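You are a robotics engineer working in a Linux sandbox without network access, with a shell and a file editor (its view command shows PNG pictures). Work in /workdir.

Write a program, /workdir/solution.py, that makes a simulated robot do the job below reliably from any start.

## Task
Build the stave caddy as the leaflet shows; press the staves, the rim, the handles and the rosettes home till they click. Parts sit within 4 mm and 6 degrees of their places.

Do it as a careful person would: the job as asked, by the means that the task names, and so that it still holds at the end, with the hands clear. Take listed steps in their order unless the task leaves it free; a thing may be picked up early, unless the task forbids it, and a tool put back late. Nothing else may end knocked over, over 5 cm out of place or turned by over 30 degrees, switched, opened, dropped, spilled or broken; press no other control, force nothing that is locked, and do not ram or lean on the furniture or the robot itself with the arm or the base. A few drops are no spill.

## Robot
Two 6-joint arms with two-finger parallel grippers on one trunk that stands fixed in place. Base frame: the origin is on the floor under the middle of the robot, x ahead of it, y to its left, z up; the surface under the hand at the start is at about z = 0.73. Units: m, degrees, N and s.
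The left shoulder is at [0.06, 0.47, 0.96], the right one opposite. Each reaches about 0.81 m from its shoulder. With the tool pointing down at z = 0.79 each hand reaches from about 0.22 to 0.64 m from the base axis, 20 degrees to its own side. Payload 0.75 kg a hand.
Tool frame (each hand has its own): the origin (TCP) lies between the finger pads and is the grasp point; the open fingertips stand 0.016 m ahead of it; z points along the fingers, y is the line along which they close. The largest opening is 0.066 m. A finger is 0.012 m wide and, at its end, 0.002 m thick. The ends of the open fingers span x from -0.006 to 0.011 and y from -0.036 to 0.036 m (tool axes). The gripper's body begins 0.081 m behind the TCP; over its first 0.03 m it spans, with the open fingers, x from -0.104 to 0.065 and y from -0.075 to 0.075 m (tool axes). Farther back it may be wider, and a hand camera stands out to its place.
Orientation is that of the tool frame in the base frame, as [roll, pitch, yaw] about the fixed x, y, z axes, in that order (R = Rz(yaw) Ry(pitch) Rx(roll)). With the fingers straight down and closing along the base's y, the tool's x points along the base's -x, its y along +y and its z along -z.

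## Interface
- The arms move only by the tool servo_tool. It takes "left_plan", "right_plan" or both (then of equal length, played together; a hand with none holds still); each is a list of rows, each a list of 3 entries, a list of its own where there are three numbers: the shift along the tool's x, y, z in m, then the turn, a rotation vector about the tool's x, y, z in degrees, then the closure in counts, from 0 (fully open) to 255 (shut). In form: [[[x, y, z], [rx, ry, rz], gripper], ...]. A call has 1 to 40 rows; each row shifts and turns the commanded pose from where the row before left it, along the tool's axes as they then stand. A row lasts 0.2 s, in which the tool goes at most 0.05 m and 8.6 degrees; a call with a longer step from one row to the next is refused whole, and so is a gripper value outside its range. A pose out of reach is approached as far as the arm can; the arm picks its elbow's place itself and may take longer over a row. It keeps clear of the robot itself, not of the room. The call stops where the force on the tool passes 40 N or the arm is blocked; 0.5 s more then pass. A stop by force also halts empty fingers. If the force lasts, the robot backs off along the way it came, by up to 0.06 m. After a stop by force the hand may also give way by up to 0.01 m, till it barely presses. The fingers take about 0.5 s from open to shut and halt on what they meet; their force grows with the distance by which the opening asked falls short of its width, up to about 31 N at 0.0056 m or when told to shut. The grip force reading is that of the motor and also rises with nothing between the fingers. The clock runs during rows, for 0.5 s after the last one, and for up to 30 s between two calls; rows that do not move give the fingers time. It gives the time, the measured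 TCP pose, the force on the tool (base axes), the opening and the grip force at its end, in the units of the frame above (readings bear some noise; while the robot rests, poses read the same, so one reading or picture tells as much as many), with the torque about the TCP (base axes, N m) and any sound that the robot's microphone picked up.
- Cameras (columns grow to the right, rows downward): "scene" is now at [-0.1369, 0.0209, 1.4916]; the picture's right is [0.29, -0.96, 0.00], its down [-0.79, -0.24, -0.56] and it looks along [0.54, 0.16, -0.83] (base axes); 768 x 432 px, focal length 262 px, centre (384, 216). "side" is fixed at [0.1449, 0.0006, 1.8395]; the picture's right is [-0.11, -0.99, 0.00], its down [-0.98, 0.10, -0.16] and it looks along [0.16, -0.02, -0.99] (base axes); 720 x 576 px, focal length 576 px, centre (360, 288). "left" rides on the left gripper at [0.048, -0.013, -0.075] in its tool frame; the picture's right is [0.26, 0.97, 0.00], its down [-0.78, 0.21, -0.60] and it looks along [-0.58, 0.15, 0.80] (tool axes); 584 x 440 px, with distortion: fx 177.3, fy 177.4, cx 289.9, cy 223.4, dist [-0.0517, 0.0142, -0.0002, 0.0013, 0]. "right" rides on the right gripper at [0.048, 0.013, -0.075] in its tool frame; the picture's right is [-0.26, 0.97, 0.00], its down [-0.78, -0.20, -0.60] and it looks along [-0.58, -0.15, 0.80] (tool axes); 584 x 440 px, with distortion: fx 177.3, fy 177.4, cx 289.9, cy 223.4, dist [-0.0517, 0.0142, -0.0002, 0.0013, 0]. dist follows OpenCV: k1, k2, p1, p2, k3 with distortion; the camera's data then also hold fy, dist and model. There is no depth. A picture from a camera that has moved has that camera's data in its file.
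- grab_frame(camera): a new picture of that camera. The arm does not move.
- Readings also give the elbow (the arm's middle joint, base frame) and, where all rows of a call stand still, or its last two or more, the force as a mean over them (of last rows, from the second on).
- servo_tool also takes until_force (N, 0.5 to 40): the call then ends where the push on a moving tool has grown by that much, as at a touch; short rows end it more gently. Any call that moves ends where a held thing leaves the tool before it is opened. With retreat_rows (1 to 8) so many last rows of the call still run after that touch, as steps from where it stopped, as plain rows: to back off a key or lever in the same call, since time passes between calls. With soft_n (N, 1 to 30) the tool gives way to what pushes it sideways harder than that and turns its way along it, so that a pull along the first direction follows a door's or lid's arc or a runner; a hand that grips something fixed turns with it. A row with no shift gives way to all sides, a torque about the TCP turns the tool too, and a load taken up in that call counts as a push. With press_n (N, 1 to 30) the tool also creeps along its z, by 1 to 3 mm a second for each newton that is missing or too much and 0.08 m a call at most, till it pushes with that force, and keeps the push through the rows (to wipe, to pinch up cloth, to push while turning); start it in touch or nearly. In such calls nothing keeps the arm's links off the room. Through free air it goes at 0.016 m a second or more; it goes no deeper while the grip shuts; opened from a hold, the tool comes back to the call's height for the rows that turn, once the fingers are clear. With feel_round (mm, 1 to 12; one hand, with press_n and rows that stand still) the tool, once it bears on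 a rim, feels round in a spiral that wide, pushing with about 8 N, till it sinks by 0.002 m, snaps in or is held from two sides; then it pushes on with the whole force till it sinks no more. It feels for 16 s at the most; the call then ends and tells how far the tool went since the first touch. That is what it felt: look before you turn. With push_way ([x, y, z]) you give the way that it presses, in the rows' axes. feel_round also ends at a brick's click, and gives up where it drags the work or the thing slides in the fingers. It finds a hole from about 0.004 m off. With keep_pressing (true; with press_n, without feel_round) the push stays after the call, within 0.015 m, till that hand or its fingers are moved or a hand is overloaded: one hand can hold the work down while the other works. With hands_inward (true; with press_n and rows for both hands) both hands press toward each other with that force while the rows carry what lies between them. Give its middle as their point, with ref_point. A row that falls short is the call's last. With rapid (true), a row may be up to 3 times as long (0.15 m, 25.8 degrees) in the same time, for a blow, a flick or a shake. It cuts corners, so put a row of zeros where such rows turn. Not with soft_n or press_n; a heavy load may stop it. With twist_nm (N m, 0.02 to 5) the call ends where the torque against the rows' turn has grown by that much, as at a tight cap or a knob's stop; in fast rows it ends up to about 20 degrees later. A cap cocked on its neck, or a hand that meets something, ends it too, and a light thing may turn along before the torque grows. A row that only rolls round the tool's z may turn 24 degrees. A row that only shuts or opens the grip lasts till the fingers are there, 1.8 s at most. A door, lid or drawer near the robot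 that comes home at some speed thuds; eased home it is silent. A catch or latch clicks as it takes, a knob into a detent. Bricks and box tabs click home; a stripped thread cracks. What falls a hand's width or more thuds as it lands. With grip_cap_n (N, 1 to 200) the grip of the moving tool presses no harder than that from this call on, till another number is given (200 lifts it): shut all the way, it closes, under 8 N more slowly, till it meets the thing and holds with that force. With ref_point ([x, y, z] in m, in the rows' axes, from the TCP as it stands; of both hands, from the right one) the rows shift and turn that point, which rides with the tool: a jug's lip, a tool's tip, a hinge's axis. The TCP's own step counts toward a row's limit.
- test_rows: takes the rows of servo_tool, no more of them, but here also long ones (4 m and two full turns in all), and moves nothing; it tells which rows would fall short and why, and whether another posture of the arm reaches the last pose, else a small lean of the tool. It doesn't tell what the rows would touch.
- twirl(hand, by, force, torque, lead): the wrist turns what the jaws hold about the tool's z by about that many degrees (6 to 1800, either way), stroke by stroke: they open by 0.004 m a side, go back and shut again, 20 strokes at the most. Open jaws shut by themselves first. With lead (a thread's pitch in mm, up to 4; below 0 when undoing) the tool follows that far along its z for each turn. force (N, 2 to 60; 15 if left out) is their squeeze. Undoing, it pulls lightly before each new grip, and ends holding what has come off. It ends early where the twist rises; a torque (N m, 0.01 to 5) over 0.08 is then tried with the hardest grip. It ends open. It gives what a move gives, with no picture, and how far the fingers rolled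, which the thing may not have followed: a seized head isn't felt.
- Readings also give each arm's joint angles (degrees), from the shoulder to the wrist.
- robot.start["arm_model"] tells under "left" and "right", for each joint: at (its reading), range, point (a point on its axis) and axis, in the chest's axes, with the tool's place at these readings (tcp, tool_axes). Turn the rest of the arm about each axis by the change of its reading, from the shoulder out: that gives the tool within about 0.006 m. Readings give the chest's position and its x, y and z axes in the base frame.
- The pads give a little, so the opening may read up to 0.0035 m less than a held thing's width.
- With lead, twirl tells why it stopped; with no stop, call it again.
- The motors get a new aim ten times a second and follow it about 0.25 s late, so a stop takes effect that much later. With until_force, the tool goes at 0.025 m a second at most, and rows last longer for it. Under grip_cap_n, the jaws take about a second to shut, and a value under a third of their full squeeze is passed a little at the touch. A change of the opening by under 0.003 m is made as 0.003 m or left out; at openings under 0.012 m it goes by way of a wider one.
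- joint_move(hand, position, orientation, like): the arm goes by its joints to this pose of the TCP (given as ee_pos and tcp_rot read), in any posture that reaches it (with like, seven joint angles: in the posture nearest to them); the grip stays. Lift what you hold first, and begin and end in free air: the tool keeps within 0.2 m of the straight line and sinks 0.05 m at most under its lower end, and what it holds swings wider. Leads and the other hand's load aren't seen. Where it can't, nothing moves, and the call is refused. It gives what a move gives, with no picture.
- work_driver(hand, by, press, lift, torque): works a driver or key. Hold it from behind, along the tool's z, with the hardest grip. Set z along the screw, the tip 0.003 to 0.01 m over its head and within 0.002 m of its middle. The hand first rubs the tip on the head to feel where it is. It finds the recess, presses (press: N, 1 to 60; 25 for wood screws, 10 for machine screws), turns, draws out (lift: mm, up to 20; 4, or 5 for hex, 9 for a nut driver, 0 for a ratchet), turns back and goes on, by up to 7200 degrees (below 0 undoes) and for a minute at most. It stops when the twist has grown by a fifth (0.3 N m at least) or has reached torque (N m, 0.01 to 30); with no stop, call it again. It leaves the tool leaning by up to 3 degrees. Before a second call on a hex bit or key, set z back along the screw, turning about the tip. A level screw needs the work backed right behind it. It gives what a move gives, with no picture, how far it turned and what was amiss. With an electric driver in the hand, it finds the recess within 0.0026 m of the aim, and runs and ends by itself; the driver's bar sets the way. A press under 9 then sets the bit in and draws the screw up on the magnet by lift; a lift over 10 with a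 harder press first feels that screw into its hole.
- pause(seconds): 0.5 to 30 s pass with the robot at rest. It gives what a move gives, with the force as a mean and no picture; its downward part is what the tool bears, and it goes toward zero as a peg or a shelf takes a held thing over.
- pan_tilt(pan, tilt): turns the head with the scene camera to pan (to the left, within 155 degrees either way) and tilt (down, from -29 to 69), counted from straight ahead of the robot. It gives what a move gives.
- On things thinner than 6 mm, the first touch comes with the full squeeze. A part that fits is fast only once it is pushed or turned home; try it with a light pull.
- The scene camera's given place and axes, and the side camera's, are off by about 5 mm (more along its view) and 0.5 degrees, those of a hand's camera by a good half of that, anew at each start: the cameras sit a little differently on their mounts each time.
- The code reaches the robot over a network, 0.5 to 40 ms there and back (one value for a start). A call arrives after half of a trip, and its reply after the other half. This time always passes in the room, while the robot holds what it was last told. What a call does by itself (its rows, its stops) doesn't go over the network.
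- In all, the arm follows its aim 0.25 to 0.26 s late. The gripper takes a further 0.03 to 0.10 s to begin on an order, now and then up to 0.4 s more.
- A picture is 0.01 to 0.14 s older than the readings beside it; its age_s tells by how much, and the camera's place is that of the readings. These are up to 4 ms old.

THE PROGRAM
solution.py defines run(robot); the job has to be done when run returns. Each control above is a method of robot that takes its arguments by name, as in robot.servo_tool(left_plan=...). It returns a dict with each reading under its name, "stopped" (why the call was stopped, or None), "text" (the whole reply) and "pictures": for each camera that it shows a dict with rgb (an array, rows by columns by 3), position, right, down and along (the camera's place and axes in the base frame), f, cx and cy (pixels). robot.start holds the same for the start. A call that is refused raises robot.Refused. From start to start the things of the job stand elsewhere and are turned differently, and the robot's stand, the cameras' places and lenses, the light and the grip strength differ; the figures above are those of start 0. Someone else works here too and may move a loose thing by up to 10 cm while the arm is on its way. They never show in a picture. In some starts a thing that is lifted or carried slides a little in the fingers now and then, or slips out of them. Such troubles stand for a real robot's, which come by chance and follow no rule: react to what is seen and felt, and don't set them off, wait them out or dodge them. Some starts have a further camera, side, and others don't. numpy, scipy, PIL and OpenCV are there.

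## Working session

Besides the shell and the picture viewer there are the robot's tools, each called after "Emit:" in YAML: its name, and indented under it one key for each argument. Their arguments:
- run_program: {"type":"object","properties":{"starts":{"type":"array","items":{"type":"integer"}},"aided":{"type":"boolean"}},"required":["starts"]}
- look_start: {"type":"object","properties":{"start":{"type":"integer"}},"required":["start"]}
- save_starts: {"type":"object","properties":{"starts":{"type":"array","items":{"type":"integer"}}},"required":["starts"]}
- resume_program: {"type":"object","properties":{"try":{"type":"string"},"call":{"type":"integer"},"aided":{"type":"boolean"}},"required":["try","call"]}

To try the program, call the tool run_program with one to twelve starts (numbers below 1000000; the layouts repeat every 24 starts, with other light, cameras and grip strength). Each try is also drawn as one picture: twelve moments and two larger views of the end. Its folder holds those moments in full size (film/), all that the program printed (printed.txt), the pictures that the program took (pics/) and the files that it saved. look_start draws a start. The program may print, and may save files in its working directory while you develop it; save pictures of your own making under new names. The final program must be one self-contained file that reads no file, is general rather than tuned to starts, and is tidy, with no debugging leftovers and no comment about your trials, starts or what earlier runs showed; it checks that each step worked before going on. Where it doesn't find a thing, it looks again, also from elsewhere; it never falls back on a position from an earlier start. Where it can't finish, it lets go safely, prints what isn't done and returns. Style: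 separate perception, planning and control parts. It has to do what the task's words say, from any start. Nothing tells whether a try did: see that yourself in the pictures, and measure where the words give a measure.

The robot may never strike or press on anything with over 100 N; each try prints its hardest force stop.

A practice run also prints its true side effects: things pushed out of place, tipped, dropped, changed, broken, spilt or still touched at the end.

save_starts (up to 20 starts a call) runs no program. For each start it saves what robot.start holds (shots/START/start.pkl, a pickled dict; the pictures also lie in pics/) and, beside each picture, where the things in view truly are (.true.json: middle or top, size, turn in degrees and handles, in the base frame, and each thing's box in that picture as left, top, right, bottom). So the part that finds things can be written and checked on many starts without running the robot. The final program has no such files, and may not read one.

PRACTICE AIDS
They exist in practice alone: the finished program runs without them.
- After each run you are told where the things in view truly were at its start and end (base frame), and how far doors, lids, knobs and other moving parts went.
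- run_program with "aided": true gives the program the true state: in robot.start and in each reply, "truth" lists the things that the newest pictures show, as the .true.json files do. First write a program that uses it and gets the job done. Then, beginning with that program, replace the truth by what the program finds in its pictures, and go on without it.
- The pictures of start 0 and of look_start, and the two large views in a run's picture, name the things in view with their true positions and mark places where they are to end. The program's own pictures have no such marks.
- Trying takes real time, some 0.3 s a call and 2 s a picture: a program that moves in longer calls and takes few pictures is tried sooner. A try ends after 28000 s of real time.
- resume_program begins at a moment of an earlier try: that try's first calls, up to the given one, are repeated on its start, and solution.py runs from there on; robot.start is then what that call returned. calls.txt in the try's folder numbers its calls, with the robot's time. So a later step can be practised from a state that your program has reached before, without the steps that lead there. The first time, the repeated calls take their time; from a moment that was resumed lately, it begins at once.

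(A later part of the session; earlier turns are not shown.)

Emit:
run_program:
  starts: [108,109,110,111,112,113,114,115,116,117,118,119]
  aided: true

```text
start 108: the program ran to its end; ended at 1802 s after 937 calls; force stops 0; side effects: none; picture: runs/078_start108/film.png
truly, at the start (base frame, m): drilled caddy base middle [0.509, -0.051, 0.739], turned 96.0 degrees; lining pad middle [0.321, -0.518, 0.745], turned 26.0 degrees; plaited band middle [0.51, 0.147, 0.747], turned -91.0 degrees; plaited band middle [0.352, 0.309, 0.747], turned -91.0 degrees; plaited band middle [0.532, 0.294, 0.747], turned 7.0 degrees; plaited band middle [0.347, 0.116, 0.747], turned 4.0 degrees; wooden stave middle [0.507, -0.28, 0.786], turned -90.0 degrees; wooden stave middle [0.507, -0.33, 0.786], turned -90.0 degrees; wooden stave middle [0.506, -0.38, 0.786], turned -90.0 degrees; wooden stave middle [0.506, -0.43, 0.786], turned -90.0 degrees; wooden stave middle [0.506, -0.48, 0.786], turned -90.0 degrees; wooden stave middle [0.552, -0.28, 0.786], turned -90.0 degrees; wooden stave middle [0.552, -0.33, 0.786], turned -90.0 degrees; wooden stave middle [0.551, -0.38, 0.786], turned -90.0 degrees; wooden stave middle [0.551, -0.43, 0.786], turned -90.0 degrees; wooden stave middle [0.551, -0.48, 0.786], turned -90.0 degrees
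truly, at the end (base frame, m): drilled caddy base middle [0.309, -0.031, 0.739], turned 168.0 degrees; lining pad middle [0.308, -0.032, 0.755], turned -13.0 degrees; plaited band middle [0.511, 0.15, 0.747], turned -91.0 degrees; plaited band middle [0.354, 0.314, 0.747], turned -91.0 degrees; plaited band middle [0.534, 0.297, 0.747], turned 7.0 degrees; plaited band middle [0.352, 0.118, 0.747], turned -2.0 degrees; wooden stave middle [0.353, -0.002, 0.784], turned -48.0 degrees; wooden stave middle [0.317, 0.006, 0.784], turned -43.0 degrees; wooden stave middle [0.266, -0.061, 0.784], turned -112.0 degrees; wooden stave middle [0.366, -0.025, 0.784], turned -33.0 degrees; wooden stave middle [0.282, 0.014, 0.784], turned -27.0 degrees; wooden stave middle [0.301, -0.068, 0.784], turned -163.0 degrees; wooden stave middle [0.26, -0.002, 0.784], turned -39.0 degrees; wooden stave middle [0.358, -0.061, 0.784], turned -48.0 degrees; wooden stave middle [0.253, -0.038, 0.784], turned -97.0 degrees; wooden stave middle [0.336, -0.076, 0.784], turned -36.0 degrees
Stopped, as test over. Not done: the staves, the bands, the rim, the handles, the rosettes.

start 109: the program ran to its end; ended at 1712 s after 819 calls; force stops 0; side effects: none; picture: runs/078_start109/film.png
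truly, at the start (base frame, m): drilled caddy base middle [0.539, -0.002, 0.739], turned 130.0 degrees; lining pad middle [0.366, -0.417, 0.745], turned -88.0 degrees; plaited band middle [0.55, 0.214, 0.747], turned -91.0 degrees; plaited band middle [0.384, 0.373, 0.747], turned 84.0 degrees; plaited band middle [0.553, 0.374, 0.747], turned -91.0 degrees; plaited band middle [0.414, 0.23, 0.747], turned 4.0 degrees; wooden stave middle [0.554, -0.226, 0.786], turned -88.0 degrees; wooden stave middle [0.556, -0.276, 0.786], turned -88.0 degrees; wooden stave middle [0.558, -0.326, 0.786], turned -88.0 degrees; wooden stave middle [0.56, -0.376, 0.786], turned -88.0 degrees; wooden stave middle [0.561, -0.426, 0.786], turned -88.0 degrees; wooden stave middle [0.599, -0.224, 0.786], turned -88.0 degrees; wooden stave middle [0.601, -0.274, 0.786], turned -88.0 degrees; wooden stave middle [0.603, -0.324, 0.786], turned -88.0 degrees; wooden stave middle [0.604, -0.374, 0.786], turned -88.0 degrees; wooden stave middle [0.606, -0.424, 0.786], turned -88.0 degrees
truly, at the end (base frame, m): drilled caddy base middle [0.36, -0.024, 0.739], turned 166.0 degrees; lining pad middle [0.36, -0.023, 0.755], turned 166.0 degrees; plaited band middle [0.55, 0.214, 0.747], turned -91.0 degrees; plaited band middle [0.384, 0.373, 0.747], turned 84.0 degrees; plaited band middle [0.553, 0.374, 0.747], turned -91.0 degrees; plaited band middle [0.414, 0.23, 0.747], turned 4.0 degrees; wooden stave middle [0.404, 0.004, 0.784], turned -55.0 degrees; wooden stave middle [0.298, -0.172, 0.734], turned 105.0 degrees; wooden stave middle [0.558, -0.326, 0.786], turned -88.0 degrees; wooden stave middle [0.56, -0.376, 0.786], turned -88.0 degrees; wooden stave middle [0.561, -0.426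, 0.786], turned -88.0 degrees; wooden stave middle [0.599, -0.224, 0.786], turned -88.0 degrees; wooden stave middle [0.601, -0.274, 0.786], turned -88.0 degrees; wooden stave middle [0.603, -0.324, 0.786], turned -88.0 degrees; wooden stave middle [0.604, -0.374, 0.786], turned -88.0 degrees; wooden stave middle [0.606, -0.424, 0.786], turned -88.0 degrees
Stopped, as it does not come to sit right. Not done: the staves, the bands, the rim, the handles, the rosettes.

start 110: the program ran to its end; ended at 800 s after 410 calls; force stops 0; side effects: none; picture: runs/078_start110/film.png
truly, at the start (base frame, m): drilled caddy base middle [0.355, -0.015, 0.739], turned -12.0 degrees; lining pad middle [0.27, -0.456, 0.745], turned 74.0 degrees; plaited band middle [0.474, 0.198, 0.747], turned -87.0 degrees; plaited band middle [0.28, 0.354, 0.747], turned -154.0 degrees; plaited band middle [0.466, 0.358, 0.747], turned -87.0 degrees; plaited band middle [0.315, 0.189, 0.747], turned -87.0 degrees; wooden stave middle [0.478, -0.217, 0.786], turned -89.0 degrees; wooden stave middle [0.478, -0.267, 0.786], turned -89.0 degrees; wooden stave middle [0.479, -0.317, 0.786], turned -89.0 degrees; wooden stave middle [0.479, -0.367, 0.786], turned -89.0 degrees; wooden stave middle [0.48, -0.417, 0.786], turned -89.0 degrees; wooden stave middle [0.523, -0.217, 0.786], turned -89.0 degrees; wooden stave middle [0.523, -0.267, 0.786], turned -89.0 degrees; wooden stave middle [0.524, -0.317, 0.786], turned -89.0 degrees; wooden stave middle [0.524, -0.367, 0.786], turned -89.0 degrees; wooden stave middle [0.525, -0.417, 0.786], turned -89.0 degrees
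truly, at the end (base frame, m): drilled caddy base middle [0.312, -0.03, 0.739], turned -10.0 degrees; lining pad middle [0.312, -0.029, 0.755], turned -10.0 degrees; plaited band middle [0.474, 0.198, 0.747], turned -87.0 degrees; plaited band middle [0.28, 0.354, 0.747], turned -154.0 degrees; plaited band middle [0.466, 0.358, 0.747], turned -87.0 degrees; plaited band middle [0.315, 0.189, 0.747], turned -87.0 degrees; wooden stave middle [0.354, 0.002, 0.784], turned -76.0 degrees; wooden stave middle [0.368, -0.021, 0.784], turned -30.0 degrees; wooden stave middle [0.299, -0.402, 0.743], turned -11.0 degrees; wooden stave middle [0.479, -0.367, 0.786], turned -89.0 degrees; wooden stave middle [0.48, -0.417, 0.786], turned -89.0 degrees; wooden stave middle [0.523, -0.217, 0.786], turned -89.0 degrees; wooden stave middle [0.523, -0.266, 0.786], turned -89.0 degrees; wooden stave middle [0.524, -0.316, 0.786], turned -89.0 degrees; wooden stave middle [0.524, -0.366, 0.786], turned -89.0 degrees; wooden stave middle [0.525, -0.416, 0.786], turned -89.0 degrees
Stopped, as it does not come to sit right. Not done: the staves, the bands, the rim, the handles, the rosettes.

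start 111: the program ran to its end; ended at 2575 s after 1364 calls; force stops 0; side effects: none; picture: runs/078_start111/film.png
truly, at the start (base frame, m): drilled caddy base middle [0.549, -0.061, 0.739], turned 159.0 degrees; lining pad middle [0.377, -0.342, 0.745], turned 129.0 degrees; plaited band middle [0.579, 0.132, 0.747], turned -14.0 degrees; plaited band middle [0.41, 0.345, 0.747], turned -90.0 degrees; plaited band middle [0.57, 0.345, 0.747], turned -90.0 degrees; plaited band middle [0.384, 0.176, 0.747], turned 64.0 degrees; wooden stave middle [0.576, -0.225, 0.786], turned -90.0 degrees; wooden stave middle [0.576, -0.275, 0.786], turned -90.0 degrees; wooden stave middle [0.577, -0.325, 0.786], turned -90.0 degrees; wooden stave middle [0.577, -0.375, 0.786], turned -90.0 degrees; wooden stave middle [0.577, -0.425, 0.786], turned -90.0 degrees; wooden stave middle [0.621, -0.224, 0.786], turned -90.0 degrees; wooden stave middle [0.621, -0.274, 0.786], turned -90.0 degrees; wooden stave middle [0.622, -0.324, 0.786], turned -90.0 degrees; wooden stave middle [0.622, -0.374, 0.786], turned -90.0 degrees; wooden stave middle [0.622, -0.424, 0.786], turned -90.0 degrees
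truly, at the end (base frame, m): drilled caddy base middle [0.361, -0.023, 0.739], turned 167.0 degrees; lining pad middle [0.361, -0.023, 0.755], turned 167.0 degrees; plaited band middle [0.579, 0.132, 0.747], turned -14.0 degrees; plaited band middle [0.41, 0.345, 0.747], turned -90.0 degrees; plaited band middle [0.57, 0.345, 0.747], turned -90.0 degrees; plaited band middle [0.384, 0.176, 0.747], turned 64.0 degrees; wooden stave middle [0.404, 0.006, 0.784], turned -57.0 degrees; wooden stave middle [0.317, -0.052, 0.784], turned 33.0 degrees; wooden stave middle [0.417, -0.018, 0.784], turned -32.0 degrees; wooden stave middle [0.369, 0.014, 0.784], turned -64.0 degrees; wooden stave middle [0.355, -0.025, 0.81], turned -37.0 degrees; wooden stave middle [0.623, -0.224, 0.786], turned -90.0 degrees; wooden stave middle [0.623, -0.274, 0.786], turned -90.0 degrees; wooden stave middle [0.623, -0.324, 0.786], turned -90.0 degrees; wooden stave middle [0.623, -0.374, 0.786], turned -90.0 degrees; wooden stave middle [0.623, -0.424, 0.786], turned -90.0 degrees
Stopped, as it does not come to sit right. Not done: the staves, the bands, the rim, the handles, the rosettes.

start 112: the program ran to its end; ended at 1530 s after 776 calls; force stops 0; side effects: none; picture: runs/078_start112/film.png
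truly, at the start (base frame, m): drilled caddy base middle [0.518, 0.02, 0.739], turned -78.0 degrees; lining pad middle [0.337, -0.392, 0.745], turned -54.0 degrees; plaited band middle [0.504, 0.212, 0.747], turned 81.0 degrees; plaited band middle [0.347, 0.395, 0.747], turned -91.0 degrees; plaited band middle [0.542, 0.393, 0.747], turned -97.0 degrees; plaited band middle [0.342, 0.219, 0.747], turned -53.0 degrees; wooden stave middle [0.525, -0.175, 0.786], turned -90.0 degrees; wooden stave middle [0.525, -0.225, 0.786], turned -90.0 degrees; wooden stave middle [0.525, -0.275, 0.786], turned -90.0 degrees; wooden stave middle [0.525, -0.325, 0.786], turned -90.0 degrees; wooden stave middle [0.525, -0.375, 0.786], turned -90.0 degrees; wooden stave middle [0.57, -0.175, 0.786], turned -90.0 degrees; wooden stave middle [0.57, -0.225, 0.786], turned -90.0 degrees; wooden stave middle [0.57, -0.275, 0.786], turned -90.0 degrees; wooden stave middle [0.57, -0.325, 0.786], turned -90.0 degrees; wooden stave middle [0.57, -0.375, 0.786], turned -90.0 degrees
truly, at the end (base frame, m): drilled caddy base middle [0.322, -0.026, 0.739], turned -13.0 degrees; lining pad middle [0.323, -0.027, 0.755], turned -14.0 degrees; plaited band middle [0.504, 0.212, 0.747], turned 81.0 degrees; plaited band middle [0.347, 0.395, 0.747], turned -91.0 degrees; plaited band middle [0.542, 0.393, 0.747], turned -97.0 degrees; plaited band middle [0.342, 0.219, 0.747], turned -53.0 degrees; wooden stave middle [0.365, 0.003, 0.784], turned -74.0 degrees; wooden stave middle [0.278, -0.056, 0.784], turned -28.0 degrees; wooden stave middle [0.517, -0.272, 0.785], turned -107.0 degrees; wooden stave middle [0.508, -0.328, 0.786], turned -92.0 degrees; wooden stave middle [0.506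, -0.378, 0.786], turned -92.0 degrees; wooden stave middle [0.56, -0.18, 0.786], turned -93.0 degrees; wooden stave middle [0.558, -0.23, 0.786], turned -93.0 degrees; wooden stave middle [0.555, -0.28, 0.786], turned -92.0 degrees; wooden stave middle [0.553, -0.33, 0.786], turned -92.0 degrees; wooden stave middle [0.551, -0.38, 0.786], turned -92.0 degrees
Stopped, as it does not come to sit right. Not done: the staves, the bands, the rim, the handles, the rosettes.

start 113: the program ran to its end; ended at 1314 s after 659 calls; force stops 0; side effects: none; picture: runs/078_start113/film.png
truly, at the start (base frame, m): drilled caddy base middle [0.363, -0.095, 0.739], turned 104.0 degrees; lining pad middle [0.232, -0.461, 0.745], turned -91.0 degrees; plaited band middle [0.45, 0.1, 0.747], turned 98.0 degrees; plaited band middle [0.237, 0.321, 0.747], turned -88.0 degrees; plaited band middle [0.42, 0.31, 0.747], turned -89.0 degrees; plaited band middle [0.234, 0.138, 0.747], turned -129.0 degrees; wooden stave middle [0.431, -0.281, 0.786], turned -91.0 degrees; wooden stave middle [0.43, -0.331, 0.786], turned -91.0 degrees; wooden stave middle [0.429, -0.381, 0.786], turned -91.0 degrees; wooden stave middle [0.428, -0.431, 0.786], turned -91.0 degrees; wooden stave middle [0.427, -0.481, 0.786], turned -91.0 degrees; wooden stave middle [0.476, -0.282, 0.786], turned -91.0 degrees; wooden stave middle [0.475, -0.332, 0.786], turned -91.0 degrees; wooden stave middle [0.474, -0.382, 0.786], turned -91.0 degrees; wooden stave middle [0.473, -0.432, 0.786], turned -91.0 degrees; wooden stave middle [0.472, -0.482, 0.786], turned -91.0 degrees
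truly, at the end (base frame, m): drilled caddy base middle [0.308, -0.018, 0.739], turned 168.0 degrees; lining pad middle [0.31, -0.018, 0.755], turned -12.0 degrees; plaited band middle [0.45, 0.1, 0.747], turned 98.0 degrees; plaited band middle [0.237, 0.321, 0.747], turned -88.0 degrees; plaited band middle [0.42, 0.31, 0.747], turned -89.0 degrees; plaited band middle [0.234, 0.138, 0.747], turned -129.0 degrees; wooden stave middle [0.24, -0.451, 0.742], turned -111.0 degrees; wooden stave middle [0.45, -0.326, 0.785], turned -107.0 degrees; wooden stave middle [0.442, -0.369, 0.786], turned -92.0 degrees; wooden stave middle [0.448, -0.413, 0.785], turned -77.0 degrees; wooden stave middle [0.445, -0.464, 0.786], turned -96.0 degrees; wooden stave middle [0.484, -0.264, 0.785], turned -107.0 degrees; wooden stave middle [0.496, -0.314, 0.785], turned -107.0 degrees; wooden stave middle [0.487, -0.371, 0.786], turned -92.0 degrees; wooden stave middle [0.49, -0.417, 0.786], turned -92.0 degrees; wooden stave middle [0.49, -0.465, 0.786], turned -90.0 degrees
Stopped, as it does not come to sit right. Not done: the staves, the bands, the rim, the handles, the rosettes.

start 114: the program ran to its end; ended at 2588 s after 1279 calls; force stops 0; side effects: none; picture: runs/078_start114/film.png
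truly, at the start (base frame, m): drilled caddy base middle [0.528, 0.03, 0.739], turned 169.0 degrees; lining pad middle [0.392, -0.351, 0.745], turned 95.0 degrees; plaited band middle [0.561, 0.236, 0.747], turned -111.0 degrees; plaited band middle [0.403, 0.482, 0.747], turned -2.0 degrees; plaited band middle [0.574, 0.458, 0.747], turned -91.0 degrees; plaited band middle [0.411, 0.3, 0.747], turned -91.0 degrees; wooden stave middle [0.58, -0.126, 0.786], turned -90.0 degrees; wooden stave middle [0.581, -0.176, 0.786], turned -90.0 degrees; wooden stave middle [0.581, -0.226, 0.786], turned -90.0 degrees; wooden stave middle [0.582, -0.276, 0.786], turned -90.0 degrees; wooden stave middle [0.582, -0.326, 0.786], turned -90.0 degrees; wooden stave middle [0.625, -0.126, 0.786], turned -90.0 degrees; wooden stave middle [0.626, -0.176, 0.786], turned -90.0 degrees; wooden stave middle [0.626, -0.226, 0.786], turned -90.0 degrees; wooden stave middle [0.627, -0.276, 0.786], turned -90.0 degrees; wooden stave middle [0.627, -0.326, 0.786], turned -90.0 degrees
truly, at the end (base frame, m): drilled caddy base middle [0.35, 0.006, 0.739], turned 170.0 degrees; lining pad middle [0.348, 0.006, 0.755], turned -11.0 degrees; plaited band middle [0.561, 0.236, 0.747], turned -111.0 degrees; plaited band middle [0.403, 0.482, 0.747], turned -2.0 degrees; plaited band middle [0.574, 0.458, 0.747], turned -91.0 degrees; plaited band middle [0.411, 0.3, 0.747], turned -91.0 degrees; wooden stave middle [0.392, 0.037, 0.784], turned -103.0 degrees; wooden stave middle [0.308, -0.025, 0.784], turned -1.0 degrees; wooden stave middle [0.406, 0.015, 0.784], turned -40.0 degrees; wooden stave middle [0.356, 0.044, 0.784], turned -52.0 degrees; wooden stave middle [0.321,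 0.05, 0.784], turned -45.0 degrees; wooden stave middle [0.294, -0.002, 0.784], turned -7.0 degrees; wooden stave middle [0.4, -0.021, 0.784], turned -49.0 degrees; wooden stave middle [0.369, 0.025, 0.804], turned -48.0 degrees; wooden stave middle [0.627, -0.275, 0.786], turned -90.0 degrees; wooden stave middle [0.627, -0.325, 0.786], turned -90.0 degrees
Stopped, as it does not come to sit right. Not done: the staves, the bands, the rim, the handles, the rosettes.

start 115: the program ran to its end; ended at 1213 s after 670 calls; force stops 0; side effects: none; picture: runs/078_start115/film.png
truly, at the start (base frame, m): drilled caddy base middle [0.51, 0.013, 0.739], turned 179.0 degrees; lining pad middle [0.395, -0.343, 0.745], turned 82.0 degrees; plaited band middle [0.572, 0.197, 0.747], turned -60.0 degrees; plaited band middle [0.43, 0.415, 0.747], turned 178.0 degrees; plaited band middle [0.659, 0.369, 0.747], turned 156.0 degrees; plaited band middle [0.391, 0.238, 0.747], turned -178.0 degrees; wooden stave middle [0.573, -0.167, 0.786], turned -92.0 degrees; wooden stave middle [0.572, -0.217, 0.786], turned -92.0 degrees; wooden stave middle [0.57, -0.267, 0.786], turned -92.0 degrees; wooden stave middle [0.569, -0.317, 0.786], turned -92.0 degrees; wooden stave middle [0.567, -0.367, 0.786], turned -92.0 degrees; wooden stave middle [0.618, -0.168, 0.786], turned -92.0 degrees; wooden stave middle [0.617, -0.218, 0.786], turned -92.0 degrees; wooden stave middle [0.615, -0.268, 0.786], turned -92.0 degrees; wooden stave middle [0.614, -0.318, 0.786], turned -92.0 degrees; wooden stave middle [0.612, -0.368, 0.786], turned -92.0 degrees
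truly, at the end (base frame, m): drilled caddy base middle [0.357, -0.016, 0.739], turned 166.0 degrees; lining pad middle [0.356, -0.017, 0.755], turned -14.0 degrees; plaited band middle [0.572, 0.197, 0.747], turned -60.0 degrees; plaited band middle [0.43, 0.415, 0.747], turned 178.0 degrees; plaited band middle [0.659, 0.369, 0.747], turned 156.0 degrees; plaited band middle [0.391, 0.238, 0.747], turned -178.0 degrees; wooden stave middle [0.401, 0.013, 0.784], turned -69.0 degrees; wooden stave middle [0.413, -0.011, 0.784], turned -28.0 degrees; wooden stave middle [0.366, 0.021, 0.784], turned -53.0 degrees; wooden stave middle [0.331, 0.03, 0.784], turned -37.0 degrees; wooden stave middle [0.405, -0.046, 0.784], turned -58.0 degrees; wooden stave middle [0.309, 0.015, 0.784], turned -50.0 degrees; wooden stave middle [0.313, -0.044, 0.784], turned -153.0 degrees; wooden stave middle [0.348, -0.053, 0.784], turned -180.0 degrees; wooden stave middle [0.383, -0.061, 0.784], turned -55.0 degrees; wooden stave middle [0.3, -0.02, 0.784], turned -8.0 degrees
Stopped, as test over. Not done: the staves, the bands, the rim, the handles, the rosettes.

start 116: the program ran to its end; ended at 1940 s after 1015 calls; force stops 0; side effects: none; picture: runs/078_start116/film.png
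truly, at the start (base frame, m): drilled caddy base middle [0.425, -0.079, 0.739], turned 14.0 degrees; lining pad middle [0.33, -0.513, 0.745], turned 177.0 degrees; plaited band middle [0.529, 0.128, 0.747], turned -91.0 degrees; plaited band middle [0.362, 0.285, 0.747], turned 157.0 degrees; plaited band middle [0.558, 0.271, 0.747], turned 173.0 degrees; plaited band middle [0.369, 0.13, 0.747], turned -91.0 degrees; wooden stave middle [0.514, -0.26, 0.786], turned -87.0 degrees; wooden stave middle [0.517, -0.31, 0.786], turned -87.0 degrees; wooden stave middle [0.52, -0.36, 0.786], turned -87.0 degrees; wooden stave middle [0.523, -0.41, 0.786], turned -87.0 degrees; wooden stave middle [0.525, -0.46, 0.786], turned -87.0 degrees; wooden stave middle [0.559, -0.258, 0.786], turned -87.0 degrees; wooden stave middle [0.562, -0.308, 0.786], turned -87.0 degrees; wooden stave middle [0.565, -0.358, 0.786], turned -87.0 degrees; wooden stave middle [0.568, -0.408, 0.786], turned -87.0 degrees; wooden stave middle [0.57, -0.458, 0.786], turned -87.0 degrees
truly, at the end (base frame, m): drilled caddy base middle [0.303, -0.024, 0.739], turned -10.0 degrees; lining pad middle [0.303, -0.024, 0.755], turned 171.0 degrees; plaited band middle [0.536, 0.126, 0.747], turned -91.0 degrees; plaited band middle [0.362, 0.285, 0.747], turned 157.0 degrees; plaited band middle [0.558, 0.271, 0.747], turned 173.0 degrees; plaited band middle [0.369, 0.13, 0.747], turned -91.0 degrees; wooden stave middle [0.345, 0.008, 0.784], turned -45.0 degrees; wooden stave middle [0.359, -0.015, 0.784], turned -9.0 degrees; wooden stave middle [0.261, -0.055, 0.784], turned -177.0 degrees; wooden stave middle [0.309, 0.014, 0.784], turned -40.0 degrees; wooden stave middle [0.274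, 0.02, 0.784], turned -22.0 degrees; wooden stave middle [0.353, -0.051, 0.784], turned -50.0 degrees; wooden stave middle [0.571, -0.301, 0.786], turned -93.0 degrees; wooden stave middle [0.568, -0.357, 0.786], turned -87.0 degrees; wooden stave middle [0.57, -0.407, 0.786], turned -87.0 degrees; wooden stave middle [0.573, -0.457, 0.786], turned -87.0 degrees
Stopped, as it does not come to sit right. Not done: the staves, the bands, the rim, the handles, the rosettes.

start 117: the program ran to its end; ended at 1629 s after 766 calls; force stops 0; side effects: sb stave2 is still touched; picture: runs/078_start117/film.png
truly, at the start (base frame, m): drilled caddy base middle [0.544, -0.046, 0.739], turned -64.0 degrees; lining pad middle [0.399, -0.43, 0.745], turned 2.0 degrees; plaited band middle [0.569, 0.152, 0.747], turned 76.0 degrees; plaited band middle [0.404, 0.354, 0.747], turned -89.0 degrees; plaited band middle [0.592, 0.325, 0.747], turned -154.0 degrees; plaited band middle [0.389, 0.193, 0.747], turned -12.0 degrees; wooden stave middle [0.585, -0.236, 0.786], turned -93.0 degrees; wooden stave middle [0.583, -0.286, 0.786], turned -93.0 degrees; wooden stave middle [0.58, -0.336, 0.786], turned -93.0 degrees; wooden stave middle [0.578, -0.386, 0.786], turned -93.0 degrees; wooden stave middle [0.575, -0.436, 0.786], turned -93.0 degrees; wooden stave middle [0.63, -0.238, 0.786], turned -93.0 degrees; wooden stave middle [0.628, -0.288, 0.786], turned -93.0 degrees; wooden stave middle [0.625, -0.338, 0.786], turned -93.0 degrees; wooden stave middle [0.623, -0.388, 0.786], turned -93.0 degrees; wooden stave middle [0.62, -0.438, 0.786], turned -93.0 degrees
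truly, at the end (base frame, m): drilled caddy base middle [0.358, -0.02, 0.739], turned -9.0 degrees; lining pad middle [0.358, -0.021, 0.755], turned -10.0 degrees; plaited band middle [0.569, 0.152, 0.747], turned 76.0 degrees; plaited band middle [0.404, 0.354, 0.747], turned -89.0 degrees; plaited band middle [0.592, 0.325, 0.747], turned -154.0 degrees; plaited band middle [0.389, 0.193, 0.747], turned -12.0 degrees; wooden stave middle [0.399, 0.011, 0.784], turned -77.0 degrees; wooden stave middle [0.414, -0.011, 0.784], turned -25.0 degrees; wooden stave middle [0.106, -0.046, 0.1], turned -46.0 degrees; wooden stave middle [0.578, -0.386, 0.786], turned -93.0 degrees; wooden stave middle [0.576, -0.436, 0.786], turned -93.0 degrees; wooden stave middle [0.63, -0.238, 0.786], turned -93.0 degrees; wooden stave middle [0.628, -0.288, 0.786], turned -93.0 degrees; wooden stave middle [0.625, -0.338, 0.786], turned -93.0 degrees; wooden stave middle [0.623, -0.388, 0.786], turned -93.0 degrees; wooden stave middle [0.62, -0.438, 0.786], turned -93.0 degrees
Stopped, as it does not come to sit right. Not done: the staves, the bands, the rim, the handles, the rosettes.

start 118: the program ran to its end; ended at 1850 s after 982 calls; force stops 0; side effects: none; picture: runs/078_start118/film.png
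truly, at the start (base frame, m): drilled caddy base middle [0.416, -0.033, 0.739], turned 59.0 degrees; lining pad middle [0.351, -0.434, 0.745], turned -87.0 degrees; plaited band middle [0.505, 0.14, 0.747], turned -85.0 degrees; plaited band middle [0.352, 0.34, 0.747], turned -88.0 degrees; plaited band middle [0.512, 0.345, 0.747], turned -88.0 degrees; plaited band middle [0.342, 0.145, 0.747], turned 20.0 degrees; wooden stave middle [0.525, -0.225, 0.786], turned -90.0 degrees; wooden stave middle [0.525, -0.275, 0.786], turned -90.0 degrees; wooden stave middle [0.525, -0.325, 0.786], turned -90.0 degrees; wooden stave middle [0.525, -0.375, 0.786], turned -90.0 degrees; wooden stave middle [0.525, -0.425, 0.786], turned -90.0 degrees; wooden stave middle [0.57, -0.225, 0.786], turned -90.0 degrees; wooden stave middle [0.57, -0.275, 0.786], turned -90.0 degrees; wooden stave middle [0.57, -0.325, 0.786], turned -90.0 degrees; wooden stave middle [0.57, -0.375, 0.786], turned -90.0 degrees; wooden stave middle [0.57, -0.425, 0.786], turned -90.0 degrees
truly, at the end (base frame, m): drilled caddy base middle [0.299, -0.028, 0.739], turned -10.0 degrees; lining pad middle [0.3, -0.027, 0.755], turned 170.0 degrees; plaited band middle [0.505, 0.14, 0.747], turned -85.0 degrees; plaited band middle [0.352, 0.34, 0.747], turned -88.0 degrees; plaited band middle [0.512, 0.345, 0.747], turned -88.0 degrees; plaited band middle [0.342, 0.145, 0.747], turned 20.0 degrees; wooden stave middle [0.341, 0.004, 0.784], turned -45.0 degrees; wooden stave middle [0.257, -0.059, 0.784], turned -84.0 degrees; wooden stave middle [0.355, -0.019, 0.784], turned -25.0 degrees; wooden stave middle [0.305, 0.01, 0.784], turned -38.0 degrees; wooden stave middle [0.292, -0.065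, 0.784], turned 61.0 degrees; wooden stave middle [0.27, 0.016, 0.784], turned -47.0 degrees; wooden stave middle [0.349, -0.054, 0.784], turned -49.0 degrees; wooden stave middle [0.249, -0.001, 0.784], turned -16.0 degrees; wooden stave middle [0.328, -0.071, 0.784], turned -49.0 degrees; wooden stave middle [0.243, -0.036, 0.784], turned 173.0 degrees
Stopped, as test over. Not done: the staves, the bands, the rim, the handles, the rosettes.

start 119: the program ran to its end; ended at 560 s after 289 calls; force stops 0; side effects: none; picture: runs/078_start119/film.png
truly, at the start (base frame, m): drilled caddy base middle [0.563, -0.001, 0.739], turned 15.0 degrees; lining pad middle [0.449, -0.475, 0.745], turned 132.0 degrees; plaited band middle [0.594, 0.187, 0.747], turned -3.0 degrees; plaited band middle [0.41, 0.345, 0.747], turned -90.0 degrees; plaited band middle [0.641, 0.336, 0.747], turned -2.0 degrees; plaited band middle [0.41, 0.185, 0.747], turned -90.0 degrees; wooden stave middle [0.555, -0.234, 0.786], turned -82.0 degrees; wooden stave middle [0.562, -0.284, 0.786], turned -82.0 degrees; wooden stave middle [0.569, -0.333, 0.786], turned -82.0 degrees; wooden stave middle [0.575, -0.383, 0.786], turned -82.0 degrees; wooden stave middle [0.582, -0.433, 0.786], turned -82.0 degrees; wooden stave middle [0.6, -0.228, 0.786], turned -82.0 degrees; wooden stave middle [0.606, -0.278, 0.786], turned -82.0 degrees; wooden stave middle [0.613, -0.327, 0.786], turned -82.0 degrees; wooden stave middle [0.62, -0.377, 0.786], turned -82.0 degrees; wooden stave middle [0.626, -0.427, 0.786], turned -82.0 degrees
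truly, at the end (base frame, m): drilled caddy base middle [0.361, -0.012, 0.739], turned -3.0 degrees; lining pad middle [0.361, -0.012, 0.755], turned 176.0 degrees; plaited band middle [0.594, 0.187, 0.747], turned -3.0 degrees; plaited band middle [0.41, 0.345, 0.747], turned -90.0 degrees; plaited band middle [0.641, 0.336, 0.747], turned -2.0 degrees; plaited band middle [0.41, 0.185, 0.747], turned -90.0 degrees; wooden stave middle [0.396, -0.437, 0.742], turned -148.0 degrees; wooden stave middle [0.562, -0.284, 0.786], turned -82.0 degrees; wooden stave middle [0.568, -0.334, 0.786], turned -82.0 degrees; wooden stave middle [0.575, -0.383, 0.786], turned -82.0 degrees; wooden stave middle [0.582, -0.433, 0.786], turned -82.0 degrees; wooden stave middle [0.6, -0.229, 0.786], turned -82.0 degrees; wooden stave middle [0.606, -0.278, 0.786], turned -82.0 degrees; wooden stave middle [0.613, -0.328, 0.786], turned -82.0 degrees; wooden stave middle [0.62, -0.377, 0.786], turned -82.0 degrees; wooden stave middle [0.626, -0.427, 0.786], turned -82.0 degrees
Stopped, as it does not come to sit right. Not done: the staves, the bands, the rim, the handles, the rosettes.
```

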